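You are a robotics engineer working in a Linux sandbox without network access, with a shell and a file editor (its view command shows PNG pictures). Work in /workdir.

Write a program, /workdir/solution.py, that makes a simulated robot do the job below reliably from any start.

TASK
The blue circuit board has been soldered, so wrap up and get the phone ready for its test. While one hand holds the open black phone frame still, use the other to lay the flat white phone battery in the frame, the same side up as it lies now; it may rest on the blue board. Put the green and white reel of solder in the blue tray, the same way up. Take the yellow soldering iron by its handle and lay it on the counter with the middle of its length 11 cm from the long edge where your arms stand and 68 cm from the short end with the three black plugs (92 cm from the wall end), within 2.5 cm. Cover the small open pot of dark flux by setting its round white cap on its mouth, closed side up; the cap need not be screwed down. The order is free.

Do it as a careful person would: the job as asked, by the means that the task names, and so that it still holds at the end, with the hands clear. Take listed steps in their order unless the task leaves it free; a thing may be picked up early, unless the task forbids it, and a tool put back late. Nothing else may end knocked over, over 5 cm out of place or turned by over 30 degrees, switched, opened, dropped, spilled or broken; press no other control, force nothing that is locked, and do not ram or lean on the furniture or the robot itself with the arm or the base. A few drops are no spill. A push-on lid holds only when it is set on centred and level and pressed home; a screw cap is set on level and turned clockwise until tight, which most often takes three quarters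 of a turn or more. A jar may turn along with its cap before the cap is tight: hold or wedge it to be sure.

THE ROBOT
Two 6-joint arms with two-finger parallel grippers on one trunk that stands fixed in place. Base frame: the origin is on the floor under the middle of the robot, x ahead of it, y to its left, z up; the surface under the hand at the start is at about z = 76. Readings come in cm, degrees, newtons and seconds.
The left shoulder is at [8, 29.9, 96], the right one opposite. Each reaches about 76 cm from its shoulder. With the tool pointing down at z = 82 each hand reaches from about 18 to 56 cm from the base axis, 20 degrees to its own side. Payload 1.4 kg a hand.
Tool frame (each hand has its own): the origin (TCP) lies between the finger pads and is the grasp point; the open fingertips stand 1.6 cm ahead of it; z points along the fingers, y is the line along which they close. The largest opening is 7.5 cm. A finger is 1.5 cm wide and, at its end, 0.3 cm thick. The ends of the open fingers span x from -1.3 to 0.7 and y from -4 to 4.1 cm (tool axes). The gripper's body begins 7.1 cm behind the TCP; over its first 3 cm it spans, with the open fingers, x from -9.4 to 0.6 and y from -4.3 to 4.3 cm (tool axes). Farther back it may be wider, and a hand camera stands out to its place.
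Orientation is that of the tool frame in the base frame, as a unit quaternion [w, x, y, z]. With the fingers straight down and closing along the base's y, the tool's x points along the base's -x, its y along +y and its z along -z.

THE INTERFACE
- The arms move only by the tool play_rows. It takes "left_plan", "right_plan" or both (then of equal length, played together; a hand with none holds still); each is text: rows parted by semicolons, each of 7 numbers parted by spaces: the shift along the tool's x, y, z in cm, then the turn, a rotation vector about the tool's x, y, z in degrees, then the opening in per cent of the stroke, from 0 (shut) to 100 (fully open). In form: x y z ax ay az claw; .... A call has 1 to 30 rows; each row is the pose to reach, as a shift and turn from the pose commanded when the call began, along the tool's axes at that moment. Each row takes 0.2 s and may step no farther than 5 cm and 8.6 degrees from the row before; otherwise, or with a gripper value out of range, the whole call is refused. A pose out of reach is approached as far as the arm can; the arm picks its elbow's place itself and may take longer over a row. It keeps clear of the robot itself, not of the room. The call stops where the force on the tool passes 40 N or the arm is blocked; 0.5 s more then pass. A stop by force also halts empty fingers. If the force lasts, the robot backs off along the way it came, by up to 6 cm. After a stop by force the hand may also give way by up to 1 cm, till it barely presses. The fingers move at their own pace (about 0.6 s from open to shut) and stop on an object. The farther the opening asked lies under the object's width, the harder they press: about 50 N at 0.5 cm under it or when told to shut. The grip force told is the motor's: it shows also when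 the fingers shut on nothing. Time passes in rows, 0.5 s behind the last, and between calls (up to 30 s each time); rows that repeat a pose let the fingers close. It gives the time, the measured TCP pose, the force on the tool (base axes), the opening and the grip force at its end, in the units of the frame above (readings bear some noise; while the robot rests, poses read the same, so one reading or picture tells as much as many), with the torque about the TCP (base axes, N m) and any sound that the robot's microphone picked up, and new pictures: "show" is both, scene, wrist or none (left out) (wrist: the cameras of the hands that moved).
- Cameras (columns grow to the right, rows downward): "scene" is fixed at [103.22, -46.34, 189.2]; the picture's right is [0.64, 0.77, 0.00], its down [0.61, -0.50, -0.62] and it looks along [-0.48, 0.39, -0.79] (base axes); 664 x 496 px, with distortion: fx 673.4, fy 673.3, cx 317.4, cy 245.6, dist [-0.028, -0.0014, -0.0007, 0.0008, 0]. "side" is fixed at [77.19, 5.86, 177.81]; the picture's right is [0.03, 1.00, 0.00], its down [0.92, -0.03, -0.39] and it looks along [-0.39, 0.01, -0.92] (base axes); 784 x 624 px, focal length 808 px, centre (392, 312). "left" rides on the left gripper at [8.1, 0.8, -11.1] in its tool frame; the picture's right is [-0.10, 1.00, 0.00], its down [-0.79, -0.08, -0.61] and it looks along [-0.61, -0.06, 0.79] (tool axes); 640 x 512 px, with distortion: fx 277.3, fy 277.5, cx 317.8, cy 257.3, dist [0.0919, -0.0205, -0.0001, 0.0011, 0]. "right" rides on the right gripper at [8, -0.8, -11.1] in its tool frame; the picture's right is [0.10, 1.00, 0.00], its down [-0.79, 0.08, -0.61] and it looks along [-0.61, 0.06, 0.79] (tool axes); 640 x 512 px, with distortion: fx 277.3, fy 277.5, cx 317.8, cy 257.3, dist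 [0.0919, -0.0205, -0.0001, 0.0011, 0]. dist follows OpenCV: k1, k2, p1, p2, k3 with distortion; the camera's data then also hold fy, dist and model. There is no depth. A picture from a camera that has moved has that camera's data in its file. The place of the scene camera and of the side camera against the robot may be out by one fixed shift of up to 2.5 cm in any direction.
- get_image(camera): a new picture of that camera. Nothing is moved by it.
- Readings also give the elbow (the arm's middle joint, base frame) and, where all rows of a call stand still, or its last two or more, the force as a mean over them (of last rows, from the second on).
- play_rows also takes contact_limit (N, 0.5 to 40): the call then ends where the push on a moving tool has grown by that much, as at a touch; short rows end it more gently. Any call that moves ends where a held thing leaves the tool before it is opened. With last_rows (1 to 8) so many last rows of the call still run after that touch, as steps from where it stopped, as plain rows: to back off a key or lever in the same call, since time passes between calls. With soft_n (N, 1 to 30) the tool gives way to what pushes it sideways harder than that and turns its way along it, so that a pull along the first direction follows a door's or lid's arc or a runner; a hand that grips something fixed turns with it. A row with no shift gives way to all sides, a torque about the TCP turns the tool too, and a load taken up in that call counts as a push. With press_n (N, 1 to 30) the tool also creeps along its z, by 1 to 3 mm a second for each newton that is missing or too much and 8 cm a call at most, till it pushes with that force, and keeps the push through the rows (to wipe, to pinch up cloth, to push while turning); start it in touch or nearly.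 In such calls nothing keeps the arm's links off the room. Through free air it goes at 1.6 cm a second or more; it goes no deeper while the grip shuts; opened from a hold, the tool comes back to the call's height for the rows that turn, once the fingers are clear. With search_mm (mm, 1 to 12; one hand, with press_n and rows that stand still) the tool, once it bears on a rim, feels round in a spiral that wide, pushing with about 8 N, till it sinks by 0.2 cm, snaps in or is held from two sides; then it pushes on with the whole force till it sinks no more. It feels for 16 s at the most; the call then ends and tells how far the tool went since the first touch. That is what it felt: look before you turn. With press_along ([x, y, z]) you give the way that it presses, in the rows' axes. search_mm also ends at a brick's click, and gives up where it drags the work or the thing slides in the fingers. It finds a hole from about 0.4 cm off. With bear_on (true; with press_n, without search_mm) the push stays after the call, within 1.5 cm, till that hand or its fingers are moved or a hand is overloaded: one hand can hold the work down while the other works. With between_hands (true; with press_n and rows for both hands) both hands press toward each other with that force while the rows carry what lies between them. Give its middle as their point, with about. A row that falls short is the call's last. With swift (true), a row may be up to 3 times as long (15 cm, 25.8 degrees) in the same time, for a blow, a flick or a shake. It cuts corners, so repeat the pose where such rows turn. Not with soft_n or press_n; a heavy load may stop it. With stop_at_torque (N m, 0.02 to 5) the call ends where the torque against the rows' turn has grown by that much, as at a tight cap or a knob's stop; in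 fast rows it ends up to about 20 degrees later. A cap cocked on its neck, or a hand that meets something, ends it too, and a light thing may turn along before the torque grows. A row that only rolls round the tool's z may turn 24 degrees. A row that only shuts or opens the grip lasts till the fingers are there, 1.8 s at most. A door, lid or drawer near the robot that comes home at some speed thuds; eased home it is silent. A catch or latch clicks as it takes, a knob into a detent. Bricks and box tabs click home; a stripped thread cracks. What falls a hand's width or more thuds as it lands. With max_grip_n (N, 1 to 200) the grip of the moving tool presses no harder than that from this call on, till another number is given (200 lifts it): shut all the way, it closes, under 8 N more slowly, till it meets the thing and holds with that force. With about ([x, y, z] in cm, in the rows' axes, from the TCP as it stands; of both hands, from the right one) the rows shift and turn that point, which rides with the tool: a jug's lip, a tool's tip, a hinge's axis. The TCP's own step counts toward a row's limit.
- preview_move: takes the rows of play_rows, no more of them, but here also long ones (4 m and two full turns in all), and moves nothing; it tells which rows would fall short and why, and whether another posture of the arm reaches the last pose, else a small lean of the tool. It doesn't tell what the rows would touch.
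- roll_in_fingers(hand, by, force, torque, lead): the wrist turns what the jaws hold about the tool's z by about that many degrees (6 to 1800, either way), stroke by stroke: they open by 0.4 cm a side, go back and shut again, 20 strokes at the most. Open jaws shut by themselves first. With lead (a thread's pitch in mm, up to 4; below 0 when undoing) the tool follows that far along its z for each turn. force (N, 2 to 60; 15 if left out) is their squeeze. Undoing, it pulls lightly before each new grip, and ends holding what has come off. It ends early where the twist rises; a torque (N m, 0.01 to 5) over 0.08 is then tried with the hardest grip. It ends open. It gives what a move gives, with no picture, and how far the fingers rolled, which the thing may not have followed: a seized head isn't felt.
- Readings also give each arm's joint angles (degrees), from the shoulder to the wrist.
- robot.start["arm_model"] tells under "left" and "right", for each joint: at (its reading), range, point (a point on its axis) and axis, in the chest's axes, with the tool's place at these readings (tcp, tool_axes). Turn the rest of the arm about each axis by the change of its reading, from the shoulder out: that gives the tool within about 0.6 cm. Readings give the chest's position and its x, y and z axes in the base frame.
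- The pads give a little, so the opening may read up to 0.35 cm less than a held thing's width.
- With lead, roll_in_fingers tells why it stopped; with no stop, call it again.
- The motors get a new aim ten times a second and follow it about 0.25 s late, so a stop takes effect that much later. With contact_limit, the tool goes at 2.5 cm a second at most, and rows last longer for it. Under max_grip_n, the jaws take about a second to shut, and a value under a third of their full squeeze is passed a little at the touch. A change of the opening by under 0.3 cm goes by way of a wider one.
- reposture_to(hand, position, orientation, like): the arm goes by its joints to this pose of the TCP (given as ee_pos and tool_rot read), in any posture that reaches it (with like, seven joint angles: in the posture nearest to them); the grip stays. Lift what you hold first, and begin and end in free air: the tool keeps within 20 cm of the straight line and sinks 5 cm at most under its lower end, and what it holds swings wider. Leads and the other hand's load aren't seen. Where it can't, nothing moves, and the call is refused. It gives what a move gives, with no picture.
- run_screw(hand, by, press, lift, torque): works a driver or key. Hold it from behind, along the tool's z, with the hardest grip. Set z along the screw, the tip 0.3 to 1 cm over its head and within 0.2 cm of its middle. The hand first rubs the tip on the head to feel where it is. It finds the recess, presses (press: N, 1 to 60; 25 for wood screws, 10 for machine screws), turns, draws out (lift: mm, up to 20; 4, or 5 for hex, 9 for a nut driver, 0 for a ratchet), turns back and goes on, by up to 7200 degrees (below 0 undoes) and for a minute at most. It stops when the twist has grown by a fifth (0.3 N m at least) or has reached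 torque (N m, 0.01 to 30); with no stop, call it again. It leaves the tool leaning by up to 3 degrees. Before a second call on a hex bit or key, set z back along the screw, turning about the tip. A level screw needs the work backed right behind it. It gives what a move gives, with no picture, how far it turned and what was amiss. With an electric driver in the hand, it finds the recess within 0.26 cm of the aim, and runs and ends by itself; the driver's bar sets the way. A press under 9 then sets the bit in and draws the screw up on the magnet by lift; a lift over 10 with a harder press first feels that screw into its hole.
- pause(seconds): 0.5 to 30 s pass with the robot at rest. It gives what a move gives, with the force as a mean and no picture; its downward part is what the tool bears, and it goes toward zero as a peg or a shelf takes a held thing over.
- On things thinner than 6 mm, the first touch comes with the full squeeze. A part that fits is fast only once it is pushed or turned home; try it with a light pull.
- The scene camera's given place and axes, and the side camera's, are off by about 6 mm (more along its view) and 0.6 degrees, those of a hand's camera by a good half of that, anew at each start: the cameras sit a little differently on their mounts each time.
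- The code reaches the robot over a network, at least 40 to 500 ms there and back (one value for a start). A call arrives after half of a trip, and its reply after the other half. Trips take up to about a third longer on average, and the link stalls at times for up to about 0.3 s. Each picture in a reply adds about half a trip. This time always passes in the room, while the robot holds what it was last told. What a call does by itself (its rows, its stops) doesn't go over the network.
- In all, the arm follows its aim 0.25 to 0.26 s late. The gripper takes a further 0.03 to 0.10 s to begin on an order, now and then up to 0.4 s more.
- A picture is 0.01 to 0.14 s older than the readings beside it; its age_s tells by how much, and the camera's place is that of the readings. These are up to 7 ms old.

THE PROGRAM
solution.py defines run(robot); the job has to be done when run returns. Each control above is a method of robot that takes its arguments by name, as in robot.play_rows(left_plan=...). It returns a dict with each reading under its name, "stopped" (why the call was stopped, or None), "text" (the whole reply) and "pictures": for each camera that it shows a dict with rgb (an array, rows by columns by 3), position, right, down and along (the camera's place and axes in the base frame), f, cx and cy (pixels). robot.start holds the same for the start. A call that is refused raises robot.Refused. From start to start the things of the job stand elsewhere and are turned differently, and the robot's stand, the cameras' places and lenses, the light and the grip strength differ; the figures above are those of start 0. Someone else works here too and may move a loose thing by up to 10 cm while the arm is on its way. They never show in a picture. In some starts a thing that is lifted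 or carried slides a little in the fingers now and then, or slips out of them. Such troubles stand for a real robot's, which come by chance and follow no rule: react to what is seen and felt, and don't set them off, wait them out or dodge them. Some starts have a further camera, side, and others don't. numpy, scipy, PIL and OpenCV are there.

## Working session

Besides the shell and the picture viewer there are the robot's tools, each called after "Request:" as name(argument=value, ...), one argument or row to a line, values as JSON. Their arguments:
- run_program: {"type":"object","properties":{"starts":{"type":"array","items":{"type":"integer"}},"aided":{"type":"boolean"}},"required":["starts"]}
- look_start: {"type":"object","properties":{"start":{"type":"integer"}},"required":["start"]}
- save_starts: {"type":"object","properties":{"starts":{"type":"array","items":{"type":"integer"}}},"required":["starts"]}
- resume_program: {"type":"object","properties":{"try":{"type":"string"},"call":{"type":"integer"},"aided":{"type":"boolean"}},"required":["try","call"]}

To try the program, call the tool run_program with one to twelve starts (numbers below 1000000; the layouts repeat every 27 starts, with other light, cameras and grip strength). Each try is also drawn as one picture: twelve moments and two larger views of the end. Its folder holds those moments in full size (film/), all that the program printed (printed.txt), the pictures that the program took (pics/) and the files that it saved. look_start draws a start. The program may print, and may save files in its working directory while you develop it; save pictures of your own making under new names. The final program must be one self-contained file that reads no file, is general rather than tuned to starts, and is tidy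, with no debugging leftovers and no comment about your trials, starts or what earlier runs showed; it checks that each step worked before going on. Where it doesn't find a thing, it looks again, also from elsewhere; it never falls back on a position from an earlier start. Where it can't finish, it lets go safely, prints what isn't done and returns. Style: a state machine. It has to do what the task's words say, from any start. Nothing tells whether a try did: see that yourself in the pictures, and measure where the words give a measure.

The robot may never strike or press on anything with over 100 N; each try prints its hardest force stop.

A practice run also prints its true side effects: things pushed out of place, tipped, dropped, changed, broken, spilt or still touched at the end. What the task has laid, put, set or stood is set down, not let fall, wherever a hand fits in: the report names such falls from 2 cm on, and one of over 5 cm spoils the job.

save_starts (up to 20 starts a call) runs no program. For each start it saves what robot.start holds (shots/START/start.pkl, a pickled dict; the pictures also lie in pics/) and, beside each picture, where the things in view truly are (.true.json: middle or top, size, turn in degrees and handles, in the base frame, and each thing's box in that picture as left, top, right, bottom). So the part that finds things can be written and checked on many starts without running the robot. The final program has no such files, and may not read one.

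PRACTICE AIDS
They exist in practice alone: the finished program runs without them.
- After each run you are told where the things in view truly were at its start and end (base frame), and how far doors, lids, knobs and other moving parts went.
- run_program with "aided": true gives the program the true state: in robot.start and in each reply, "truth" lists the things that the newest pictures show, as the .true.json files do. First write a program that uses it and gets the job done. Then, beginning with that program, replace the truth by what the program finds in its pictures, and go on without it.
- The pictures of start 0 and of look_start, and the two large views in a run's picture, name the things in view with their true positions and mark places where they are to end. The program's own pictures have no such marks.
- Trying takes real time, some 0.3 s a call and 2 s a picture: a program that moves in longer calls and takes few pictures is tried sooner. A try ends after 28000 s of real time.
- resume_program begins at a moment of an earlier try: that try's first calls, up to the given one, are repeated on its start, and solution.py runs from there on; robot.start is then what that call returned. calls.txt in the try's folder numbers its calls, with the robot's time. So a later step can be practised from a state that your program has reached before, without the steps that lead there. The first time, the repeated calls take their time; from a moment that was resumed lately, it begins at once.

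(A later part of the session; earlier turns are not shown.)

Request:
run_program(
  starts=[1048,1049,1050,1051,1052,1053,1054,1055,1056,1057,1058,1059],
)

```text
start 1048: the program ran to its end; ended at 385 s after 246 calls; force stops 0; side effects: none; picture: runs/061_start1048/film.png
truly, at the start (base frame, cm): phone frame middle [44.5, 13.5, 76.3], turned -92.0 degrees; white phone battery middle [44.0, 28.0, 76.3], turned -90.0 degrees; solder reel middle [40.6, -31.4, 77.5], turned 165.0 degrees; blue parts tray top [40.5, -17.0, 76.3], turned -90.0 degrees; yellow soldering iron middle [53.3, 5.1, 77.1], turned 121.0 degrees; repair counter top [49.0, 18.0, 76.0], turned -90.0 degrees; white flux pot cap middle [39.8, 39.0, 76.5], turned -90.0 degrees; small flux pot middle [54.0, 30.6, 78.3], turned 89.0 degrees; blue circuit board middle [45.1, 14.9, 76.4], turned -94.0 degrees; blue parts tray middle [40.5, -17.0, 76.8], turned -90.0 degrees; yellow cord middle [41.9, 34.0, 76.7]; tiny port board middle [49.3, 16.3, 76.1], turned -90.0 degrees; metal shield plate middle [50.2, -12.5, 76.5], turned -128.0 degrees; black speaker module middle [53.5, 21.8, 76.2], turned -77.0 degrees; glass screen guard middle [51.7, -12.0, 76.1], turned -151.0 degrees; black back cover middle [52.4, -12.1, 76.3], turned -128.0 degrees
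truly, at the end (base frame, cm): phone frame middle [44.9, 14.0, 76.3], turned -89.0 degrees; white phone battery middle [44.4, 15.1, 76.7], turned -91.0 degrees; solder reel middle [41.1, -15.5, 77.9], turned 165.0 degrees; blue parts tray top [40.5, -17.0, 76.3], turned -90.0 degrees; yellow soldering iron middle [46.6, -3.6, 77.1], turned -171.0 degrees; repair counter top [49.0, 18.0, 76.0], turned -90.0 degrees; white flux pot cap middle [54.0, 30.2, 80.7], turned -91.0 degrees; small flux pot middle [54.0, 30.2, 78.3], turned 89.0 degrees; yellow cord middle [42.6, 34.8, 76.7]; green precision screwdriver middle [48.0, 38.2, 76.6], turned -25.0 degrees; burnt flux crumb middle [48.2, 28.2, 76.1], turned -90.0 degrees; cream cord middle [46.6, 47.5, 77.4]; long black lead middle [50.5, 42.5, 76.8]; grey adapter middle [51.8, 46.6, 78.8], turned -106.0 degrees; blue parts tray middle [40.5, -17.0, 76.8], turned -90.0 degrees; thin black wire middle [52.8, 38.2, 76.2]
truly, parts that move: warmer key slides from 0 (shut) to 2 (open) mm: -0 at the start, -0 to -0 on the way, -0 at the end

start 1049: the program ran to its end; ended at 387 s after 267 calls; force stops 0; side effects: none; picture: runs/061_start1049/film.png
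truly, at the start (base frame, cm): phone frame middle [49.5, 13.5, 76.3], turned -92.0 degrees; white phone battery middle [44.3, 27.5, 76.5], turned 129.0 degrees; solder reel middle [54.3, -38.3, 77.5], turned 82.0 degrees; blue parts tray top [48.6, -27.4, 76.3], turned -172.0 degrees; yellow soldering iron middle [58.3, 5.1, 77.1], turned 121.0 degrees; repair counter top [54.0, 18.0, 76.0], turned -90.0 degrees; white flux pot cap middle [44.8, 39.0, 76.5], turned -90.0 degrees; small flux pot middle [59.4, 27.9, 78.3], turned 107.0 degrees; blue circuit board middle [50.1, 14.9, 76.4], turned -94.0 degrees; yellow cord middle [46.9, 34.0, 76.7]; tiny port board middle [54.3, 16.3, 76.1], turned -90.0 degrees; metal shield plate middle [55.2, -12.5, 76.5], turned -128.0 degrees; blue parts tray middle [48.6, -27.4, 76.8], turned -172.0 degrees; black speaker module middle [58.5, 21.8, 76.2], turned -77.0 degrees; glass screen guard middle [56.7, -12.0, 76.1], turned -151.0 degrees; black back cover middle [57.4, -12.1, 76.3], turned -128.0 degrees
truly, at the end (base frame, cm): phone frame middle [49.7, 13.8, 76.3], turned -90.0 degrees; white phone battery middle [50.0, 15.1, 76.7], turned 88.0 degrees; solder reel middle [50.6, -27.5, 77.9], turned 81.0 degrees; blue parts tray top [48.6, -27.4, 76.3], turned -172.0 degrees; yellow soldering iron middle [51.6, -3.9, 77.1], turned -171.0 degrees; repair counter top [54.0, 18.0, 76.0], turned -90.0 degrees; white flux pot cap middle [59.8, 27.9, 80.7], turned -111.0 degrees; small flux pot middle [59.8, 27.9, 78.3], turned 107.0 degrees; yellow cord middle [47.6, 34.8, 76.7]; blue parts tray middle [48.6, -27.4, 76.8], turned -172.0 degrees; green precision screwdriver middle [53.0, 38.2, 76.6], turned -25.0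 degrees; burnt flux crumb middle [53.2, 28.2, 76.1], turned -90.0 degrees; cream cord middle [51.6, 47.5, 77.4]; long black lead middle [55.5, 42.5, 76.8]; grey adapter middle [56.8, 46.6, 78.8], turned -106.0 degrees; thin black wire middle [57.8, 38.2, 76.2]
truly, parts that move: warmer key slides from 0 (shut) to 2 (open) mm: -0 at the start, -0 to -0 on the way, -0 at the end

start 1050: the program ran to its end; ended at 382 s after 246 calls; force stops 0; side effects: none; picture: runs/061_start1050/film.png
truly, at the start (base frame, cm): phone frame middle [49.5, 13.5, 76.3], turned -92.0 degrees; white phone battery middle [45.6, 28.1, 76.3], turned 31.0 degrees; solder reel middle [44.0, -41.3, 77.5], turned -62.0 degrees; blue parts tray top [45.5, -17.0, 76.3], turned -90.0 degrees; yellow soldering iron middle [58.3, 5.1, 77.1], turned 121.0 degrees; repair counter top [54.0, 18.0, 76.0], turned -90.0 degrees; white flux pot cap middle [44.8, 39.0, 76.5], turned -90.0 degrees; small flux pot middle [57.7, 31.5, 78.3], turned -90.0 degrees; yellow cord middle [46.8, 34.0, 76.7]; blue circuit board middle [50.1, 14.9, 76.4], turned -94.0 degrees; blue parts tray middle [45.5, -17.0, 76.8], turned -90.0 degrees; tiny port board middle [54.3, 16.3, 76.1], turned -90.0 degrees; green precision screwdriver middle [53.0, 38.2, 76.6], turned -25.0 degrees; black speaker module middle [58.5, 21.8, 76.2], turned -77.0 degrees; green charging board middle [60.2, 23.7, 76.1], turned -58.0 degrees; long black lead middle [55.5, 42.5, 76.8]
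truly, at the end (base frame, cm): phone frame middle [49.6, 14.1, 76.3], turned -89.0 degrees; white phone battery middle [49.5, 15.1, 76.7], turned -88.0 degrees; solder reel middle [45.0, -17.2, 77.9], turned -61.0 degrees; blue parts tray top [45.5, -17.0, 76.3], turned -90.0 degrees; yellow soldering iron middle [51.6, -3.6, 77.1], turned -171.0 degrees; repair counter top [54.0, 18.0, 76.0], turned -90.0 degrees; white flux pot cap middle [57.9, 31.1, 80.7], turned -88.0 degrees; small flux pot middle [57.9, 31.1, 78.3], turned -90.0 degrees; yellow cord middle [47.5, 34.8, 76.7]; green precision screwdriver middle [53.0, 38.2, 76.6], turned -25.0 degrees; burnt flux crumb middle [53.2, 28.2, 76.1], turned -90.0 degrees; cream cord middle [51.6, 47.5, 77.4]; long black lead middle [55.5, 42.5, 76.8]; blue parts tray middle [45.5, -17.0, 76.8], turned -90.0 degrees; grey adapter middle [56.8, 46.6, 78.8], turned -106.0 degrees; thin black wire middle [57.8, 38.2, 76.2]
truly, parts that move: warmer key slides from 0 (shut) to 2 (open) mm: -0 at the start, -0 to -0 on the way, -0 at the end

start 1051: the program ran to its end; ended at 454 s after 248 calls; force stops 0; side effects: none; picture: runs/061_start1051/film.png
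truly, at the start (base frame, cm): phone frame middle [44.5, 13.5, 76.3], turned -92.0 degrees; white phone battery middle [42.8, 28.0, 76.3], turned -117.0 degrees; solder reel middle [50.4, -38.0, 77.5], turned -177.0 degrees; blue parts tray top [40.5, -17.0, 76.3], turned -90.0 degrees; yellow soldering iron middle [53.3, 5.1, 77.1], turned 121.0 degrees; repair counter top [49.0, 18.0, 76.0], turned -90.0 degrees; white flux pot cap middle [39.8, 39.0, 76.5], turned -90.0 degrees; small flux pot middle [54.7, 30.0, 78.3], turned -4.0 degrees; yellow cord middle [41.9, 34.0, 76.7]; blue circuit board middle [45.1, 14.9, 76.4], turned -94.0 degrees; blue parts tray middle [40.5, -17.0, 76.8], turned -90.0 degrees; tiny port board middle [49.3, 16.3, 76.1], turned -90.0 degrees; green precision screwdriver middle [48.0, 38.2, 76.6], turned -25.0 degrees; black speaker module middle [53.5, 21.8, 76.2], turned -77.0 degrees; metal shield plate middle [50.2, -12.5, 76.5], turned -128.0 degrees; green charging board middle [55.2, 23.7, 76.1], turned -58.0 degrees
truly, at the end (base frame, cm): phone frame middle [44.6, 13.8, 76.3], turned -90.0 degrees; white phone battery middle [44.2, 14.9, 76.7], turned 90.0 degrees; solder reel middle [40.7, -15.4, 77.9], turned -177.0 degrees; blue parts tray top [40.5, -17.0, 76.3], turned -90.0 degrees; yellow soldering iron middle [46.2, -3.8, 77.1], turned -170.0 degrees; repair counter top [49.0, 18.0, 76.0], turned -90.0 degrees; white flux pot cap middle [54.7, 30.0, 80.7], turned -90.0 degrees; small flux pot middle [54.7, 30.0, 78.3], turned -4.0 degrees; yellow cord middle [42.6, 34.8, 76.7]; green precision screwdriver middle [48.0, 38.2, 76.6], turned -25.0 degrees; burnt flux crumb middle [48.2, 28.2, 76.1], turned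 -90.0 degrees; cream cord middle [46.6, 47.5, 77.4]; long black lead middle [50.5, 42.5, 76.8]; grey adapter middle [51.8, 46.6, 78.8], turned -106.0 degrees; thin black wire middle [52.8, 38.2, 76.2]; blue parts tray middle [40.5, -17.0, 76.8], turned -90.0 degrees
truly, parts that move: warmer key slides from 0 (shut) to 2 (open) mm: -0 at the start, -0 to -0 on the way, -0 at the end; top steel drawer slides from 0 (shut) to 465 (open) mm: 0 at the start, 0 to 0 on the way, 0 at the end

start 1052: the program ran to its end; ended at 386 s after 253 calls; force stops 0; side effects: none; picture: runs/061_start1052/film.png
truly, at the start (base frame, cm): phone frame middle [49.5, 13.5, 76.3], turned -92.0 degrees; white phone battery middle [45.4, 26.3, 76.3], turned 36.0 degrees; solder reel middle [44.5, -36.0, 77.5], turned -35.0 degrees; blue parts tray top [45.5, -17.0, 76.3], turned -90.0 degrees; yellow soldering iron middle [58.3, 5.1, 77.1], turned 121.0 degrees; repair counter top [54.0, 18.0, 76.0], turned -90.0 degrees; white flux pot cap middle [44.8, 39.0, 76.5], turned -90.0 degrees; small flux pot middle [58.2, 30.9, 78.3], turned 129.0 degrees; blue circuit board middle [50.1, 14.9, 76.4], turned -94.0 degrees; blue parts tray middle [45.5, -17.0, 76.8], turned -90.0 degrees; yellow cord middle [46.9, 34.0, 76.7]; tiny port board middle [54.3, 16.3, 76.1], turned -90.0 degrees; metal shield plate middle [55.2, -12.5, 76.5], turned -128.0 degrees; black speaker module middle [58.5, 21.8, 76.2], turned -77.0 degrees; glass screen guard middle [56.7, -12.0, 76.1], turned -151.0 degrees; green precision screwdriver middle [53.0, 38.2, 76.6], turned -25.0 degrees
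truly, at the end (base frame, cm): phone frame middle [49.6, 13.7, 76.3], turned -91.0 degrees; white phone battery middle [49.8, 14.8, 76.7], turned -91.0 degrees; solder reel middle [45.7, -18.0, 77.9], turned -15.0 degrees; blue parts tray top [45.5, -17.0, 76.3], turned -90.0 degrees; yellow soldering iron middle [50.9, -3.4, 77.1], turned -173.0 degrees; repair counter top [54.0, 18.0, 76.0], turned -90.0 degrees; white flux pot cap middle [58.2, 30.7, 80.7], turned -81.0 degrees; small flux pot middle [58.2, 30.7, 78.3], turned 129.0 degrees; yellow cord middle [47.4, 34.7, 76.8]; green precision screwdriver middle [53.0, 38.2, 76.6], turned -25.0 degrees; burnt flux crumb middle [53.2, 28.2, 76.1], turned -90.0 degrees; cream cord middle [51.6, 47.5, 77.4]; long black lead middle [55.5, 42.5, 76.8]; blue parts tray middle [45.5, -17.0, 76.8], turned -90.0 degrees; grey adapter middle [56.8, 46.6, 78.8], turned -106.0 degrees; thin black wire middle [57.8, 38.2, 76.2]
truly, parts that move: warmer key slides from 0 (shut) to 2 (open) mm: -0 at the start, -0 to -0 on the way, -0 at the end

start 1053: the program ran to its end; ended at 422 s after 247 calls; force stops 0; side effects: none; picture: runs/061_start1053/film.png
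truly, at the start (base frame, cm): phone frame middle [49.5, 18.5, 76.3], turned -92.0 degrees; white phone battery middle [45.3, 33.0, 76.3], turned 71.0 degrees; solder reel middle [52.3, -28.6, 77.5], turned 61.0 degrees; blue parts tray top [45.5, -12.0, 76.3], turned -90.0 degrees; yellow soldering iron middle [58.3, 10.1, 77.1], turned 121.0 degrees; repair counter top [54.0, 23.0, 76.0], turned -90.0 degrees; white flux pot cap middle [44.8, 44.0, 76.5], turned -90.0 degrees; small flux pot middle [55.6, 32.9, 78.3], turned -78.0 degrees; blue parts tray middle [45.5, -12.0, 76.8], turned -90.0 degrees; warmer key middle [63.7, -30.2, 81.6], slid to -0.0 (shut 0.0, open 0.2); steel pry rod middle [60.8, -20.5, 76.3], turned -108.0 degrees; metal shield plate middle [55.2, -7.5, 76.5], turned -128.0 degrees; screen warmer middle [66.2, -39.5, 79.3], turned -90.0 degrees; white wall charger middle [62.0, -12.7, 77.1], turned -105.0 degrees; glass screen guard middle [56.7, -7.0, 76.1], turned -151.0 degrees; blue bench cloth middle [50.8, -56.2, 76.1], its own corners [[42.4, -48.4, 76.1], [43.1, -64.1, 76.2], [58.8, -63.8, 76.1], [58.1, -48.1, 76.2]], 100% lying open
truly, at the end (base frame, cm): phone frame middle [49.6, 19.0, 76.3], turned -89.0 degrees; white phone battery middle [49.8, 19.9, 76.7], turned -91.0 degrees; solder reel middle [46.9, -12.2, 77.9], turned 61.0 degrees; blue parts tray top [45.5, -12.0, 76.3], turned -90.0 degrees; yellow soldering iron middle [51.6, 1.3, 77.1], turned -173.0 degrees; repair counter top [54.0, 23.0, 76.0], turned -90.0 degrees; white flux pot cap middle [55.7, 32.6, 80.7], turned -89.0 degrees; small flux pot middle [55.7, 32.6, 78.3], turned -78.0 degrees; yellow cord middle [47.6, 39.8, 76.7]; burnt flux crumb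 middle [53.2, 33.2, 76.1], turned -90.0 degrees; green precision screwdriver middle [53.0, 43.2, 76.6], turned -25.0 degrees; blue circuit board middle [50.4, 20.4, 76.4], turned -93.0 degrees; tiny port board middle [54.5, 21.4, 76.1], turned -91.0 degrees; black speaker module middle [58.5, 26.8, 76.2], turned -77.0 degrees; long black lead middle [55.5, 47.5, 76.8]; cream cord middle [51.6, 52.5, 77.4]
truly, parts that move: warmer key slides from 0 (shut) to 2 (open) mm: -0 at the start, -0 to -0 on the way, -0 at the end

start 1054: the program ran to its end; ended at 425 s after 260 calls; force stops 0; side effects: none; picture: runs/061_start1054/film.png
truly, at the start (base frame, cm): phone frame middle [44.5, 13.5, 76.3], turned -92.0 degrees; white phone battery middle [41.9, 27.9, 76.3], turned -134.0 degrees; solder reel middle [44.5, -34.3, 77.5], turned -101.0 degrees; blue parts tray top [40.5, -17.0, 76.3], turned -90.0 degrees; yellow soldering iron middle [53.3, 5.1, 77.1], turned 121.0 degrees; repair counter top [49.0, 18.0, 76.0], turned -90.0 degrees; white flux pot cap middle [39.8, 39.0, 76.5], turned -90.0 degrees; small flux pot middle [53.7, 31.0, 78.3], turned -82.0 degrees; yellow cord middle [41.9, 34.0, 76.7]; blue circuit board middle [45.1, 14.9, 76.4], turned -94.0 degrees; blue parts tray middle [40.5, -17.0, 76.8], turned -90.0 degrees; tiny port board middle [49.3, 16.3, 76.1], turned -90.0 degrees; green precision screwdriver middle [48.0, 38.2, 76.6], turned -25.0 degrees; black speaker module middle [53.5, 21.8, 76.2], turned -77.0 degrees; metal shield plate middle [50.2, -12.5, 76.5], turned -128.0 degrees; green charging board middle [55.2, 23.7, 76.1], turned -58.0 degrees
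truly, at the end (base frame, cm): phone frame middle [44.8, 13.8, 76.3], turned -90.0 degrees; white phone battery middle [44.6, 15.0, 76.7], turned 88.0 degrees; solder reel middle [39.7, -16.1, 77.9], turned -121.0 degrees; blue parts tray top [40.5, -17.0, 76.3], turned -90.0 degrees; yellow soldering iron middle [46.2, -4.1, 77.1], turned -172.0 degrees; repair counter top [49.0, 18.0, 76.0], turned -90.0 degrees; white flux pot cap middle [53.8, 30.8, 80.7], turned -89.0 degrees; small flux pot middle [53.8, 30.8, 78.3], turned -81.0 degrees; yellow cord middle [42.6, 34.7, 76.7]; green precision screwdriver middle [48.0, 38.2, 76.6], turned -25.0 degrees; burnt flux crumb middle [48.2, 28.2, 76.1], turned -90.0 degrees; cream cord middle [46.6, 47.5, 77.4]; long black lead middle [50.5, 42.5, 76.8]; grey adapter middle [51.8, 46.6, 78.8], turned -106.0 degrees; thin black wire middle [52.8, 38.2, 76.2]; blue parts tray middle [40.5, -17.0, 76.8], turned -90.0 degrees
truly, parts that move: warmer key slides from 0 (shut) to 2 (open) mm: -0 at the start, -0 to -0 on the way, -0 at the end

start 1055: the program ran to its end; ended at 486 s after 269 calls; force stops 0; side effects: none; picture: runs/061_start1055/film.png
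truly, at the start (base frame, cm): phone frame middle [49.5, 13.5, 76.3], turned -92.0 degrees; white phone battery middle [47.5, 26.1, 76.3], turned 16.0 degrees; solder reel middle [46.7, -42.7, 77.5], turned -72.0 degrees; blue parts tray top [45.5, -17.0, 76.3], turned -90.0 degrees; yellow soldering iron middle [58.3, 5.1, 77.1], turned 121.0 degrees; repair counter top [54.0, 18.0, 76.0], turned -90.0 degrees; white flux pot cap middle [44.8, 39.0, 76.5], turned -90.0 degrees; small flux pot middle [57.2, 28.1, 78.3], turned 16.0 degrees; blue parts tray middle [45.5, -17.0, 76.8], turned -90.0 degrees; blue circuit board middle [50.1, 14.9, 76.4], turned -94.0 degrees; yellow cord middle [46.9, 34.0, 76.7]; tiny port board middle [54.3, 16.3, 76.1], turned -90.0 degrees; metal shield plate middle [55.2, -12.5, 76.5], turned -128.0 degrees; black speaker module middle [58.5, 21.8, 76.2], turned -77.0 degrees; glass screen guard middle [56.7, -12.0, 76.1], turned -151.0 degrees; green precision screwdriver middle [53.0, 38.2, 76.6], turned -25.0 degrees
truly, at the end (base frame, cm): phone frame middle [49.8, 14.1, 76.3], turned -89.0 degrees; white phone battery middle [49.3, 15.1, 76.7], turned -91.0 degrees; solder reel middle [44.9, -17.2, 77.9], turned -68.0 degrees; blue parts tray top [45.5, -17.0, 76.3], turned -90.0 degrees; yellow soldering iron middle [51.5, -3.4, 77.1], turned -172.0 degrees; repair counter top [54.0, 18.0, 76.0], turned -90.0 degrees; white flux pot cap middle [57.3, 28.1, 80.7], turned -111.0 degrees; small flux pot middle [57.3, 28.1, 78.3], turned 16.0 degrees; yellow cord middle [47.6, 34.8, 76.7]; green precision screwdriver middle [53.0, 38.2, 76.6], turned -25.0 degrees; burnt flux crumb middle [53.2, 28.2, 76.1], turned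 -90.0 degrees; cream cord middle [51.6, 47.5, 77.4]; blue parts tray middle [45.5, -17.0, 76.8], turned -90.0 degrees; long black lead middle [55.5, 42.5, 76.8]; grey adapter middle [56.8, 46.6, 78.8], turned -106.0 degrees; blue circuit board middle [50.5, 15.5, 76.4], turned -92.0 degrees
truly, parts that move: warmer key slides from 0 (shut) to 2 (open) mm: -0 at the start, -0 to -0 on the way, -0 at the end; top steel drawer slides from 0 (shut) to 465 (open) mm: 0 at the start, 0 to 0 on the way, 0 at the end
approach: the reel is no longer where it was

start 1056: the program ran to its end; ended at 438 s after 252 calls; force stops 0; side effects: none; picture: runs/061_start1056/film.png
truly, at the start (base frame, cm): phone frame middle [54.5, 13.5, 76.3], turned -92.0 degrees; white phone battery middle [52.2, 26.9, 76.3], turned -153.0 degrees; solder reel middle [50.0, -31.0, 77.5], turned -39.0 degrees; blue parts tray top [50.5, -17.0, 76.3], turned -90.0 degrees; yellow soldering iron middle [63.3, 5.1, 77.1], turned 121.0 degrees; repair counter top [59.0, 18.0, 76.0], turned -90.0 degrees; white flux pot cap middle [49.8, 39.0, 76.5], turned -90.0 degrees; small flux pot middle [61.3, 30.6, 78.3], turned -13.0 degrees; blue parts tray middle [50.5, -17.0, 76.8], turned -90.0 degrees; blue circuit board middle [55.1, 14.9, 76.4], turned -94.0 degrees; yellow cord middle [51.9, 34.0, 76.7]; tiny port board middle [59.3, 16.3, 76.1], turned -90.0 degrees; metal shield plate middle [60.2, -12.5, 76.5], turned -128.0 degrees; green precision screwdriver middle [58.0, 38.2, 76.6], turned -25.0 degrees; glass screen guard middle [61.7, -12.0, 76.1], turned -151.0 degrees; black speaker module middle [63.5, 21.8, 76.2], turned -77.0 degrees
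truly, at the end (base frame, cm): phone frame middle [54.7, 13.8, 76.3], turned -90.0 degrees; white phone battery middle [55.0, 15.1, 76.7], turned 91.0 degrees; solder reel middle [50.1, -17.7, 77.9], turned -39.0 degrees; blue parts tray top [50.5, -17.0, 76.3], turned -90.0 degrees; yellow soldering iron middle [56.4, -3.8, 77.1], turned -176.0 degrees; repair counter top [59.0, 18.0, 76.0], turned -90.0 degrees; white flux pot cap middle [61.2, 30.1, 80.7], turned -70.0 degrees; small flux pot middle [61.2, 30.1, 78.3], turned -13.0 degrees; yellow cord middle [52.5, 34.6, 76.7]; green precision screwdriver middle [58.0, 38.2, 76.6], turned -25.0 degrees; burnt flux crumb middle [58.2, 28.2, 76.1], turned -90.0 degrees; blue parts tray middle [50.5, -17.0, 76.8], turned -90.0 degrees; cream cord middle [56.6, 47.5, 77.4]; black usb plug middle [50.9, 54.2, 76.3], turned 116.0 degrees; long black lead middle [60.5, 42.5, 76.8]; blue circuit board middle [55.6, 15.3, 76.4], turned -91.0 degrees
truly, parts that move: warmer key slides from 0 (shut) to 2 (open) mm: -0 at the start, -0 to -0 on the way, -0 at the end

start 1057: the program ran to its end; ended at 381 s after 252 calls; force stops 0; side effects: none; picture: runs/061_start1057/film.png
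truly, at the start (base frame, cm): phone frame middle [54.5, 18.5, 76.3], turned -92.0 degrees; white phone battery middle [50.1, 31.8, 76.3], turned -9.0 degrees; solder reel middle [52.3, -34.1, 77.5], turned -119.0 degrees; blue parts tray top [50.5, -12.0, 76.3], turned -90.0 degrees; yellow soldering iron middle [63.3, 10.1, 77.1], turned 121.0 degrees; repair counter top [59.0, 23.0, 76.0], turned -90.0 degrees; white flux pot cap middle [49.8, 44.0, 76.5], turned -90.0 degrees; small flux pot middle [60.5, 33.5, 78.3], turned -1.0 degrees; blue parts tray middle [50.5, -12.0, 76.8], turned -90.0 degrees; blue circuit board middle [55.1, 19.9, 76.4], turned -94.0 degrees; yellow cord middle [51.8, 39.0, 76.7]; tiny port board middle [59.3, 21.3, 76.1], turned -90.0 degrees; green precision screwdriver middle [58.0, 43.2, 76.6], turned -25.0 degrees; black speaker module middle [63.5, 26.8, 76.2], turned -77.0 degrees; metal shield plate middle [60.2, -7.5, 76.5], turned -128.0 degrees; glass screen guard middle [61.7, -7.0, 76.1], turned -151.0 degrees
truly, at the end (base frame, cm): phone frame middle [54.5, 18.7, 76.3], turned -90.0 degrees; white phone battery middle [54.5, 19.8, 76.7], turned -91.0 degrees; solder reel middle [49.9, -11.0, 77.9], turned -118.0 degrees; blue parts tray top [50.5, -12.0, 76.3], turned -90.0 degrees; yellow soldering iron middle [56.4, 1.0, 77.1], turned -171.0 degrees; repair counter top [59.0, 23.0, 76.0], turned -90.0 degrees; white flux pot cap middle [60.5, 33.4, 80.7], turned -90.0 degrees; small flux pot middle [60.5, 33.4, 78.3], turned -1.0 degrees; yellow cord middle [52.5, 39.8, 76.7]; burnt flux crumb middle [58.2, 33.2, 76.1], turned -90.0 degrees; green precision screwdriver middle [58.0, 43.2, 76.6], turned -25.0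 degrees; blue circuit board middle [55.1, 20.2, 76.4], turned -93.0 degrees; tiny port board middle [59.4, 21.3, 76.1], turned -90.0 degrees; blue parts tray middle [50.5, -12.0, 76.8], turned -90.0 degrees; cream cord middle [56.6, 52.5, 77.4]; long black lead middle [60.5, 47.5, 76.8]
truly, parts that move: warmer key slides from 0 (shut) to 2 (open) mm: -0 at the start, -0 to -0 on the way, -0 at the end; top steel drawer slides from 0 (shut) to 465 (open) mm: 0 at the start, 0 to 0 on the way, 0 at the end

start 1058: the program ran to its end; ended at 402 s after 254 calls; force stops 0; side effects: none; picture: runs/061_start1058/film.png
truly, at the start (base frame, cm): phone frame middle [49.5, 18.5, 76.3], turned -92.0 degrees; white phone battery middle [45.3, 33.1, 76.3], turned 168.0 degrees; solder reel middle [51.7, -26.3, 77.5], turned -91.0 degrees; blue parts tray top [45.5, -12.0, 76.3], turned -90.0 degrees; yellow soldering iron middle [58.3, 10.1, 77.1], turned 121.0 degrees; repair counter top [54.0, 23.0, 76.0], turned -90.0 degrees; white flux pot cap middle [44.8, 44.0, 76.5], turned -90.0 degrees; small flux pot middle [50.6, 35.4, 78.3], turned -8.0 degrees; blue parts tray middle [45.5, -12.0, 76.8], turned -90.0 degrees; warmer key middle [63.7, -30.2, 81.6], slid to -0.0 (shut 0.0, open 0.2); steel pry rod middle [60.8, -20.5, 76.3], turned -108.0 degrees; screen warmer middle [66.2, -39.5, 79.3], turned -90.0 degrees; metal shield plate middle [55.2, -7.5, 76.5], turned -128.0 degrees; white wall charger middle [62.0, -12.7, 77.1], turned -105.0 degrees; blue bench cloth middle [50.8, -56.2, 76.1], its own corners [[42.4, -48.4, 76.1], [43.1, -64.1, 76.2], [58.8, -63.8, 76.1], [58.1, -48.1, 76.2]], 100% lying open; blue circuit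 board middle [50.1, 19.9, 76.4], turned -94.0 degrees
truly, at the end (base frame, cm): phone frame middle [49.7, 18.9, 76.3], turned -90.0 degrees; white phone battery middle [49.6, 20.0, 76.7], turned 88.0 degrees; solder reel middle [44.6, -11.7, 77.9], turned -91.0 degrees; blue parts tray top [45.5, -12.0, 76.3], turned -90.0 degrees; yellow soldering iron middle [51.4, 1.0, 77.1], turned -171.0 degrees; repair counter top [54.0, 23.0, 76.0], turned -90.0 degrees; white flux pot cap middle [50.7, 35.0, 80.7], turned -89.0 degrees; small flux pot middle [50.7, 35.0, 78.3], turned -7.0 degrees; yellow cord middle [47.6, 39.8, 76.7]; burnt flux crumb middle [53.2, 33.2, 76.1], turned -90.0 degrees; green precision screwdriver middle [53.0, 43.2, 76.6], turned -25.0 degrees; blue circuit board middle [50.4, 20.4, 76.4], turned -93.0 degrees; tiny port board middle [54.5, 21.4, 76.1], turned -91.0 degrees; black speaker module middle [58.5, 26.8, 76.2], turned -77.0 degrees; long black lead middle [55.5, 47.5, 76.8]; cream cord middle [51.6, 52.5, 77.4]
truly, parts that move: warmer key slides from 0 (shut) to 2 (open) mm: -0 at the start, -0 to -0 on the way, -0 at the end

start 1059: the program ran to its end; ended at 390 s after 241 calls; force stops 0; side effects: none; picture: runs/061_start1059/film.png
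truly, at the start (base frame, cm): phone frame middle [44.5, 13.5, 76.3], turned -92.0 degrees; white phone battery middle [43.4, 27.0, 76.3], turned -10.0 degrees; solder reel middle [46.2, -42.9, 77.5], turned 107.0 degrees; blue parts tray top [40.5, -17.0, 76.3], turned -90.0 degrees; yellow soldering iron middle [53.3, 5.1, 77.1], turned 121.0 degrees; repair counter top [49.0, 18.0, 76.0], turned -90.0 degrees; white flux pot cap middle [39.8, 39.0, 76.5], turned -90.0 degrees; small flux pot middle [54.3, 30.8, 78.3], turned -11.0 degrees; blue parts tray middle [40.5, -17.0, 76.8], turned -90.0 degrees; blue circuit board middle [45.1, 14.9, 76.4], turned -94.0 degrees; yellow cord middle [41.9, 34.0, 76.7]; tiny port board middle [49.3, 16.4, 76.1], turned -90.0 degrees; metal shield plate middle [50.2, -12.5, 76.5], turned -128.0 degrees; black speaker module middle [53.5, 21.8, 76.2], turned -77.0 degrees; glass screen guard middle [51.7, -12.0, 76.1], turned -151.0 degrees; black back cover middle [52.4, -12.1, 76.3], turned -128.0 degrees
truly, at the end (base frame, cm): phone frame middle [44.8, 13.8, 76.3], turned -91.0 degrees; white phone battery middle [44.4, 15.0, 76.7], turned -91.0 degrees; solder reel middle [42.0, -16.9, 77.9], turned 88.0 degrees; blue parts tray top [40.5, -17.0, 76.3], turned -90.0 degrees; yellow soldering iron middle [46.2, -3.7, 77.1], turned -171.0 degrees; repair counter top [49.0, 18.0, 76.0], turned -90.0 degrees; white flux pot cap middle [54.4, 30.4, 80.7], turned -89.0 degrees; small flux pot middle [54.4, 30.4, 78.3], turned -10.0 degrees; yellow cord middle [42.5, 34.8, 76.7]; green precision screwdriver middle [48.0, 38.2, 76.6], turned -25.0 degrees; burnt flux crumb middle [48.2, 28.2, 76.1], turned -90.0 degrees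; cream cord middle [46.6, 47.5, 77.4]; long black lead middle [50.5, 42.5, 76.8]; grey adapter middle [51.8, 46.6, 78.8], turned -106.0 degrees; thin black wire middle [52.8, 38.2, 76.2]; blue parts tray middle [40.5, -17.0, 76.8], turned -90.0 degrees
truly, parts that move: warmer key slides from 0 (shut) to 2 (open) mm: -0 at the start, -0 to -0 on the way, -0 at the end; top steel drawer slides from 0 (shut) to 465 (open) mm: 0 at the start, 0 to 0 on the way, 0 at the end
```

Request:
run_program(
  starts=[1060,1061,1062],
)

```text
start 1060: the program ran to its end; ended at 378 s after 269 calls; force stops 0; side effects: none; picture: runs/062_start1060/film.png
truly, at the start (base frame, cm): phone frame middle [49.5, 18.5, 76.3], turned -92.0 degrees; white phone battery middle [47.4, 27.9, 76.6], turned 169.0 degrees; solder reel middle [49.1, -25.1, 77.5], turned 83.0 degrees; blue parts tray top [45.5, -12.0, 76.3], turned -90.0 degrees; yellow soldering iron middle [58.3, 10.1, 77.1], turned 121.0 degrees; repair counter top [54.0, 23.0, 76.0], turned -90.0 degrees; white flux pot cap middle [44.8, 44.0, 76.5], turned -90.0 degrees; small flux pot middle [55.1, 37.0, 78.3], turned 73.0 degrees; blue parts tray middle [45.5, -12.0, 76.8], turned -90.0 degrees; warmer key middle [63.7, -30.2, 81.6], slid to -0.0 (shut 0.0, open 0.2); steel pry rod middle [60.8, -20.5, 76.3], turned -108.0 degrees; screen warmer middle [66.2, -39.5, 79.3], turned -90.0 degrees; metal shield plate middle [55.2, -7.5, 76.5], turned -128.0 degrees; blue bench cloth middle [50.8, -56.2, 76.1], its own corners [[42.4, -48.4, 76.1], [43.1, -64.1, 76.2], [58.8, -63.8, 76.1], [58.1, -48.1, 76.2]], 100% lying open; white wall charger middle [62.0, -12.7, 77.1], turned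 -105.0 degrees; glass screen guard middle [56.7, -7.0, 76.1], turned -151.0 degrees
truly, at the end (base frame, cm): phone frame middle [49.4, 19.2, 76.3], turned -91.0 degrees; white phone battery middle [49.8, 20.0, 76.7], turned 87.0 degrees; solder reel middle [47.2, -11.9, 77.9], turned 83.0 degrees; blue parts tray top [45.5, -12.0, 76.3], turned -90.0 degrees; yellow soldering iron middle [51.5, 1.4, 77.1], turned -172.0 degrees; repair counter top [54.0, 23.0, 76.0], turned -90.0 degrees; white flux pot cap middle [55.3, 37.0, 80.7], turned -57.0 degrees; small flux pot middle [55.3, 37.0, 78.3], turned 74.0 degrees; yellow cord middle [47.5, 39.8, 76.7]; burnt flux crumb middle [53.2, 33.2, 76.1], turned -90.0 degrees; green precision screwdriver middle [53.0, 43.2, 76.6], turned -25.0 degrees; blue circuit board middle [50.5, 20.3, 76.4], turned -93.0 degrees; tiny port board middle [54.4, 21.4, 76.1], turned -91.0 degrees; black speaker module middle [58.5, 26.8, 76.2], turned -77.0 degrees; long black lead middle [55.5, 47.5, 76.8]; cream cord middle [51.6, 52.5, 77.4]
truly, parts that move: warmer key slides from 0 (shut) to 2 (open) mm: -0 at the start, -0 to -0 on the way, -0 at the end

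start 1061: the program ran to its end; ended at 428 s after 293 calls; force stops 0; side effects: none; picture: runs/062_start1061/film.png
truly, at the start (base frame, cm): phone frame middle [54.5, 18.5, 76.3], turned -92.0 degrees; white phone battery middle [49.9, 31.1, 76.5], turned 7.0 degrees; solder reel middle [56.8, -39.0, 77.5], turned 167.0 degrees; blue parts tray top [50.5, -12.0, 76.3], turned -90.0 degrees; yellow soldering iron middle [63.3, 10.1, 77.1], turned 121.0 degrees; repair counter top [59.0, 23.0, 76.0], turned -90.0 degrees; white flux pot cap middle [49.8, 44.0, 76.5], turned -90.0 degrees; small flux pot middle [61.0, 35.2, 78.3], turned 84.0 degrees; blue parts tray middle [50.5, -12.0, 76.8], turned -90.0 degrees; blue circuit board middle [55.1, 19.9, 76.4], turned -94.0 degrees; yellow cord middle [51.9, 39.0, 76.7]; tiny port board middle [59.3, 21.3, 76.1], turned -90.0 degrees; metal shield plate middle [60.2, -7.5, 76.5], turned -128.0 degrees; glass screen guard middle [61.7, -7.0, 76.1], turned -151.0 degrees; black back cover middle [62.4, -7.1, 76.3], turned -128.0 degrees; black speaker module middle [63.5, 26.8, 76.2], turned -77.0 degrees
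truly, at the end (base frame, cm): phone frame middle [54.7, 18.8, 76.3], turned -89.0 degrees; white phone battery middle [54.8, 20.4, 76.7], turned -91.0 degrees; solder reel middle [50.6, -10.4, 77.9], turned -172.0 degrees; blue parts tray top [50.5, -12.0, 76.3], turned -90.0 degrees; yellow soldering iron middle [56.7, 1.0, 77.1], turned -165.0 degrees; repair counter top [59.0, 23.0, 76.0], turned -90.0 degrees; white flux pot cap middle [61.8, 35.5, 80.7], turned -78.0 degrees; small flux pot middle [61.8, 35.5, 78.3], turned 92.0 degrees; yellow cord middle [52.5, 40.0, 76.7]; burnt flux crumb middle [58.2, 33.2, 76.1], turned -90.0 degrees; blue circuit board middle [55.4, 20.3, 76.4], turned -92.0 degrees; green precision screwdriver middle [58.0, 43.2, 76.6], turned -25.0 degrees; tiny port board middle [59.5, 21.4, 76.1], turned -90.0 degrees; cream cord middle [56.6, 52.5, 77.4]; blue parts tray middle [50.5, -12.0, 76.8], turned -90.0 degrees; black speaker module middle [63.5, 26.8, 76.2], turned -77.0 degrees
truly, parts that move: warmer key slides from 0 (shut) to 2 (open) mm: -0 at the start, -0 to -0 on the way, -0 at the end; top steel drawer slides from 0 (shut) to 465 (open) mm: 0 at the start, 0 to 0 on the way, 0 at the end
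hold: a move was stopped: stopped in row 8 (left hand): the held thing left the tool; the commanded pose is now the measured one

start 1062: the program ran to its end; ended at 515 s after 287 calls; force stops 0; side effects: none; picture: runs/062_start1062/film.png
truly, at the start (base frame, cm): phone frame middle [49.5, 13.5, 76.3], turned -92.0 degrees; white phone battery middle [44.6, 26.5, 76.5], turned 61.0 degrees; solder reel middle [50.4, -34.0, 77.5], turned 7.0 degrees; blue parts tray top [45.5, -17.0, 76.3], turned -90.0 degrees; yellow soldering iron middle [58.3, 5.1, 77.1], turned 121.0 degrees; repair counter top [54.0, 18.0, 76.0], turned -90.0 degrees; white flux pot cap middle [44.8, 39.0, 76.5], turned -90.0 degrees; small flux pot middle [58.4, 31.6, 78.3], turned -102.0 degrees; blue circuit board middle [50.1, 14.9, 76.4], turned -94.0 degrees; blue parts tray middle [45.5, -17.0, 76.8], turned -90.0 degrees; yellow cord middle [46.9, 34.0, 76.7]; tiny port board middle [54.3, 16.4, 76.1], turned -90.0 degrees; metal shield plate middle [55.2, -12.5, 76.5], turned -128.0 degrees; black speaker module middle [58.5, 21.8, 76.2], turned -77.0 degrees; glass screen guard middle [56.7, -12.0, 76.1], turned -151.0 degrees; green precision screwdriver middle [53.0, 38.2, 76.6], turned -25.0 degrees
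truly, at the end (base frame, cm): phone frame middle [49.6, 13.8, 76.3], turned -90.0 degrees; white phone battery middle [49.7, 15.0, 76.7], turned -91.0 degrees; solder reel middle [45.9, -18.0, 77.9], turned 8.0 degrees; blue parts tray top [45.5, -17.0, 76.3], turned -90.0 degrees; yellow soldering iron middle [51.1, -3.4, 77.1], turned -175.0 degrees; repair counter top [54.0, 18.0, 76.0], turned -90.0 degrees; white flux pot cap middle [58.5, 31.0, 80.7], turned -113.0 degrees; small flux pot middle [58.5, 31.0, 78.3], turned -103.0 degrees; yellow cord middle [47.4, 34.7, 76.7]; green precision screwdriver middle [53.0, 38.2, 76.6], turned -25.0 degrees; burnt flux crumb middle [53.2, 28.2, 76.1], turned -90.0 degrees; cream cord middle [51.6, 47.5, 77.4]; long black lead middle [55.5, 42.5, 76.8]; blue parts tray middle [45.5, -17.0, 76.8], turned -90.0 degrees; grey adapter middle [56.8, 46.6, 78.8], turned -106.0 degrees; thin black wire middle [57.8, 38.2, 76.2]
truly, parts that move: warmer key slides from 0 (shut) to 2 (open) mm: -0 at the start, -0 to -0 on the way, -0 at the end
hold: a move was stopped: stopped in row 16 (left hand): the held thing left the tool; the commanded pose is now the measured one
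```

```bash
cd /workdir; python3 - <<'E'
import glob, json, numpy as np, cv2
tiles=[]
for run in sorted(glob.glob('runs/06[012]_start*')):
    im=cv2.imread(sorted(glob.glob(run+'/film/11_*.png'))[0])
    h,w=im.shape[:2]
    t=cv2.resize(im[int(.30*h):int(.98*h), int(.08*w):int(.80*w)],(380,268),interpolation=cv2.INTER_AREA)
    cv2.putText(t,run[-4:],(4,18),0,0.6,(0,0,255),2); tiles.append(t)
tiles+= [np.zeros_like(tiles[0])]*(-len(tiles)%5)
cv2.imwrite('dev/ends.png',np.vstack([np.hstack(tiles[i:i+5]) for i in range(0,len(tiles),5)]))
E
cmp solution.py dev/bak/b22/solution_final.py && for r in runs/06[012]_start*; do cmp -s $r/solution.py solution.py || echo differs $r; done; echo "same file in all"; grep -n -i "open(\|import \|truth\|dbg\|pickle\|imwrite\|start [0-9]\|trial\|earlier run" solution.py; grep -H . runs/06[012]_start*/printed.txt | cut -c1-130
```

```text
same file in all
12:import cv2
13:import numpy as np
14:from scipy.spatial import ConvexHull
runs/060_start1036/printed.txt:approach: the reel is no longer where it was
runs/060_start1040/printed.txt:lift: a move was stopped: stopped in row 2 (left hand): the held thing left the tool; the commanded
runs/060_start1043/printed.txt:approach: the reel is no longer where it was
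runs/060_start1047/printed.txt:grasp: the hand skidded as it closed on the cap
runs/061_start1055/printed.txt:approach: the reel is no longer where it was
runs/062_start1061/printed.txt:hold: a move was stopped: stopped in row 8 (left hand): the held thing left the tool; the commanded
runs/062_start1062/printed.txt:hold: a move was stopped: stopped in row 16 (left hand): the held thing left the tool; the commande
```

View /workdir/dev/ends.png

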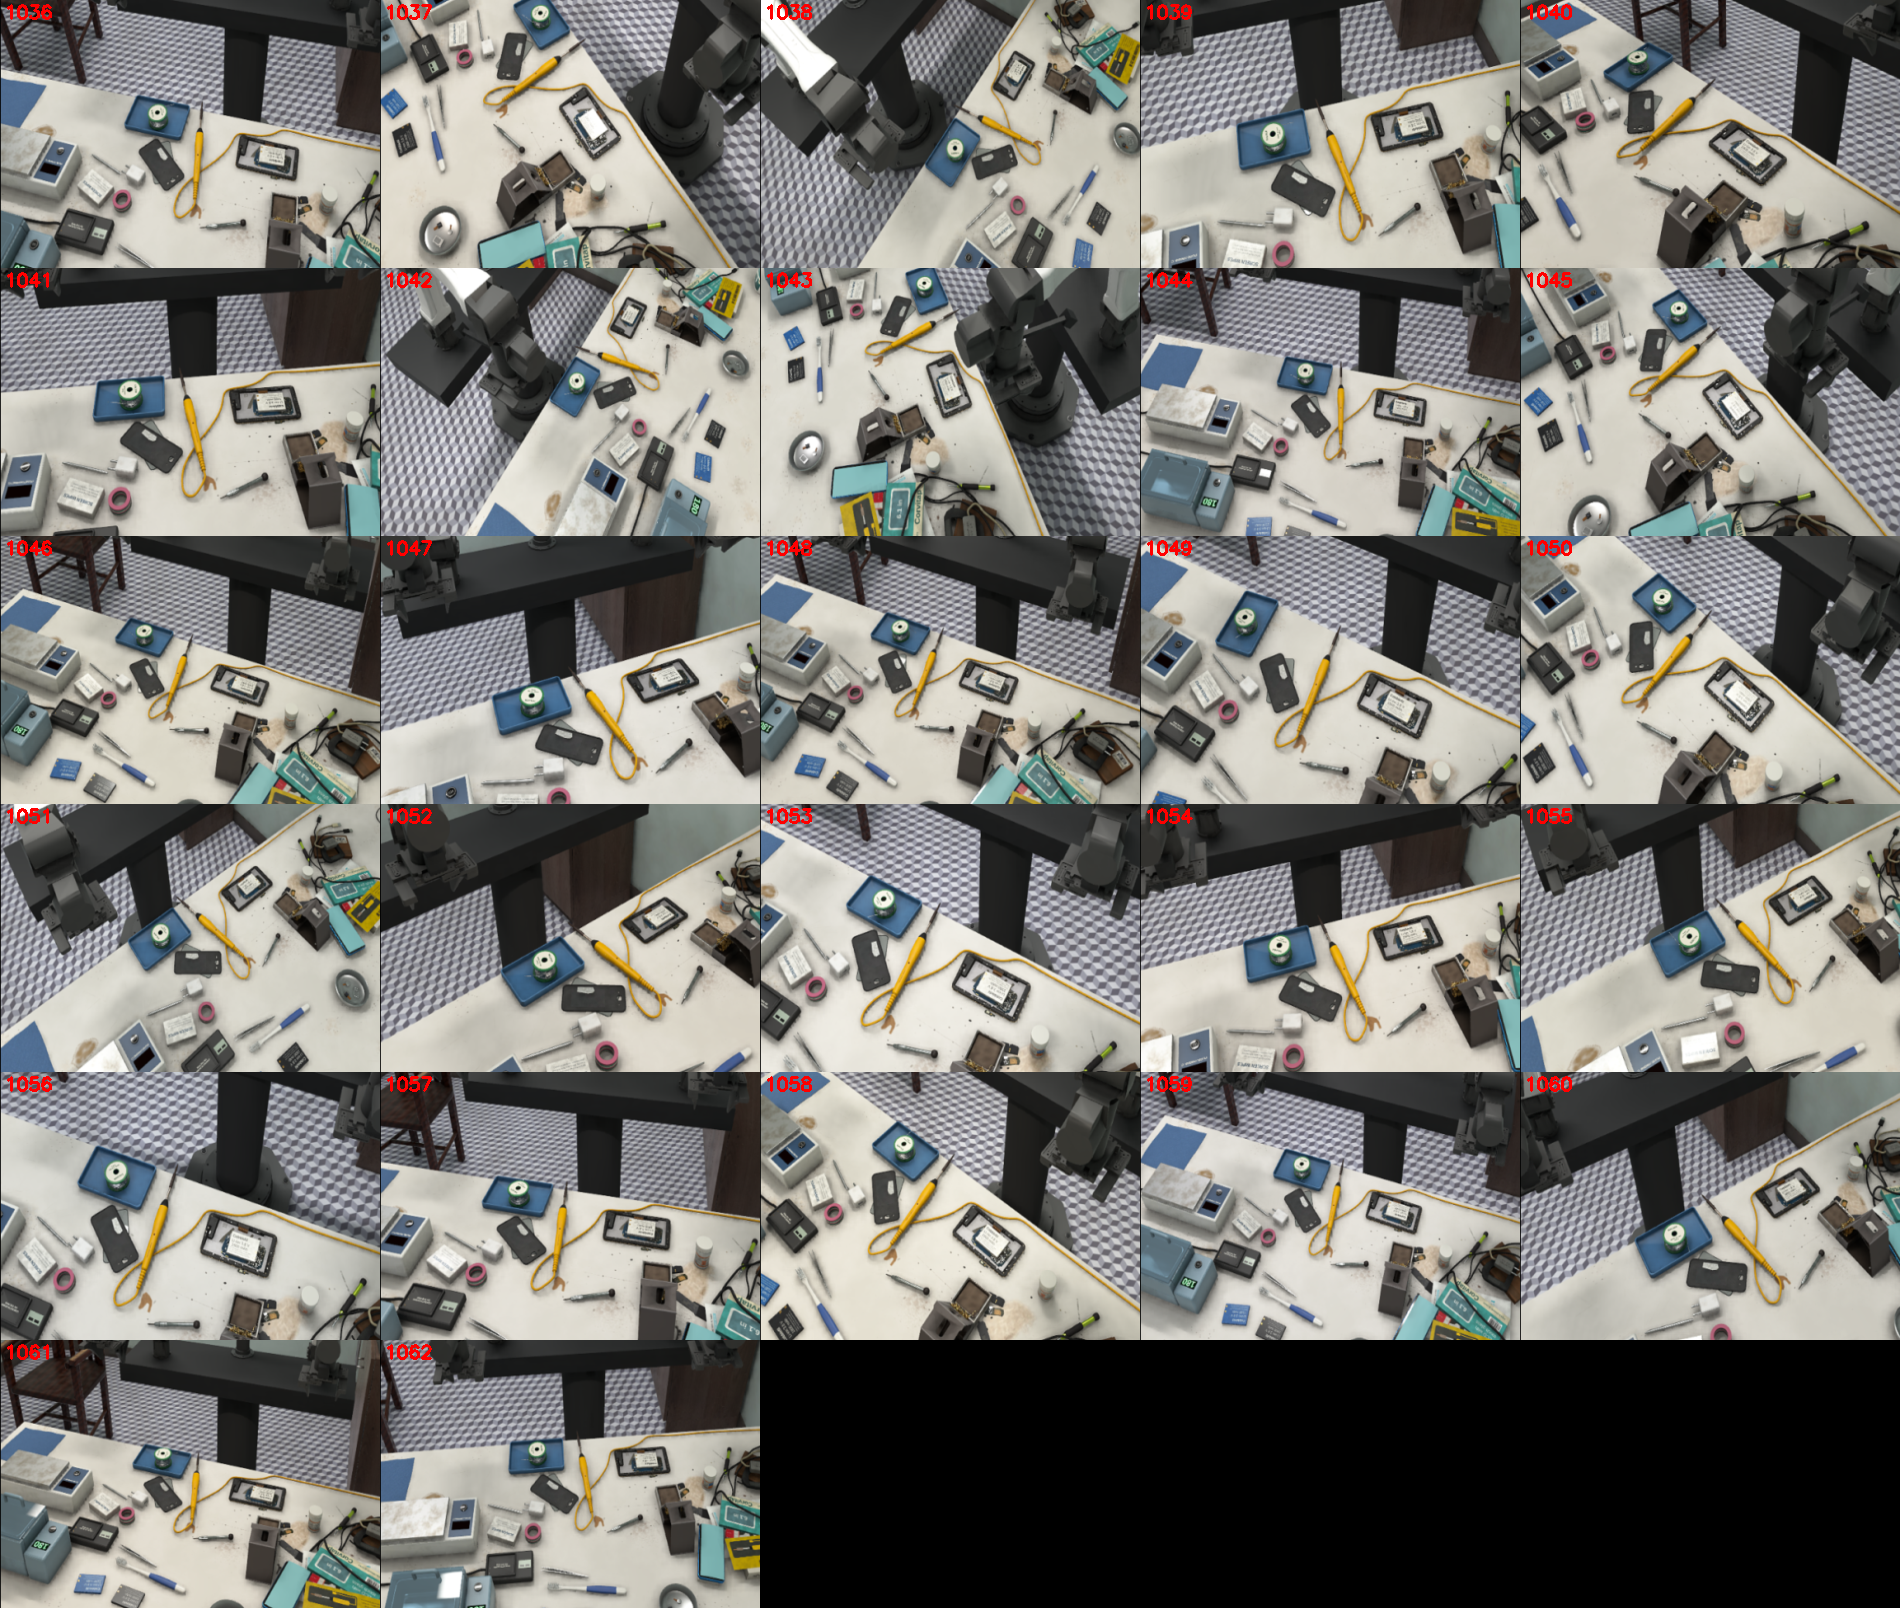

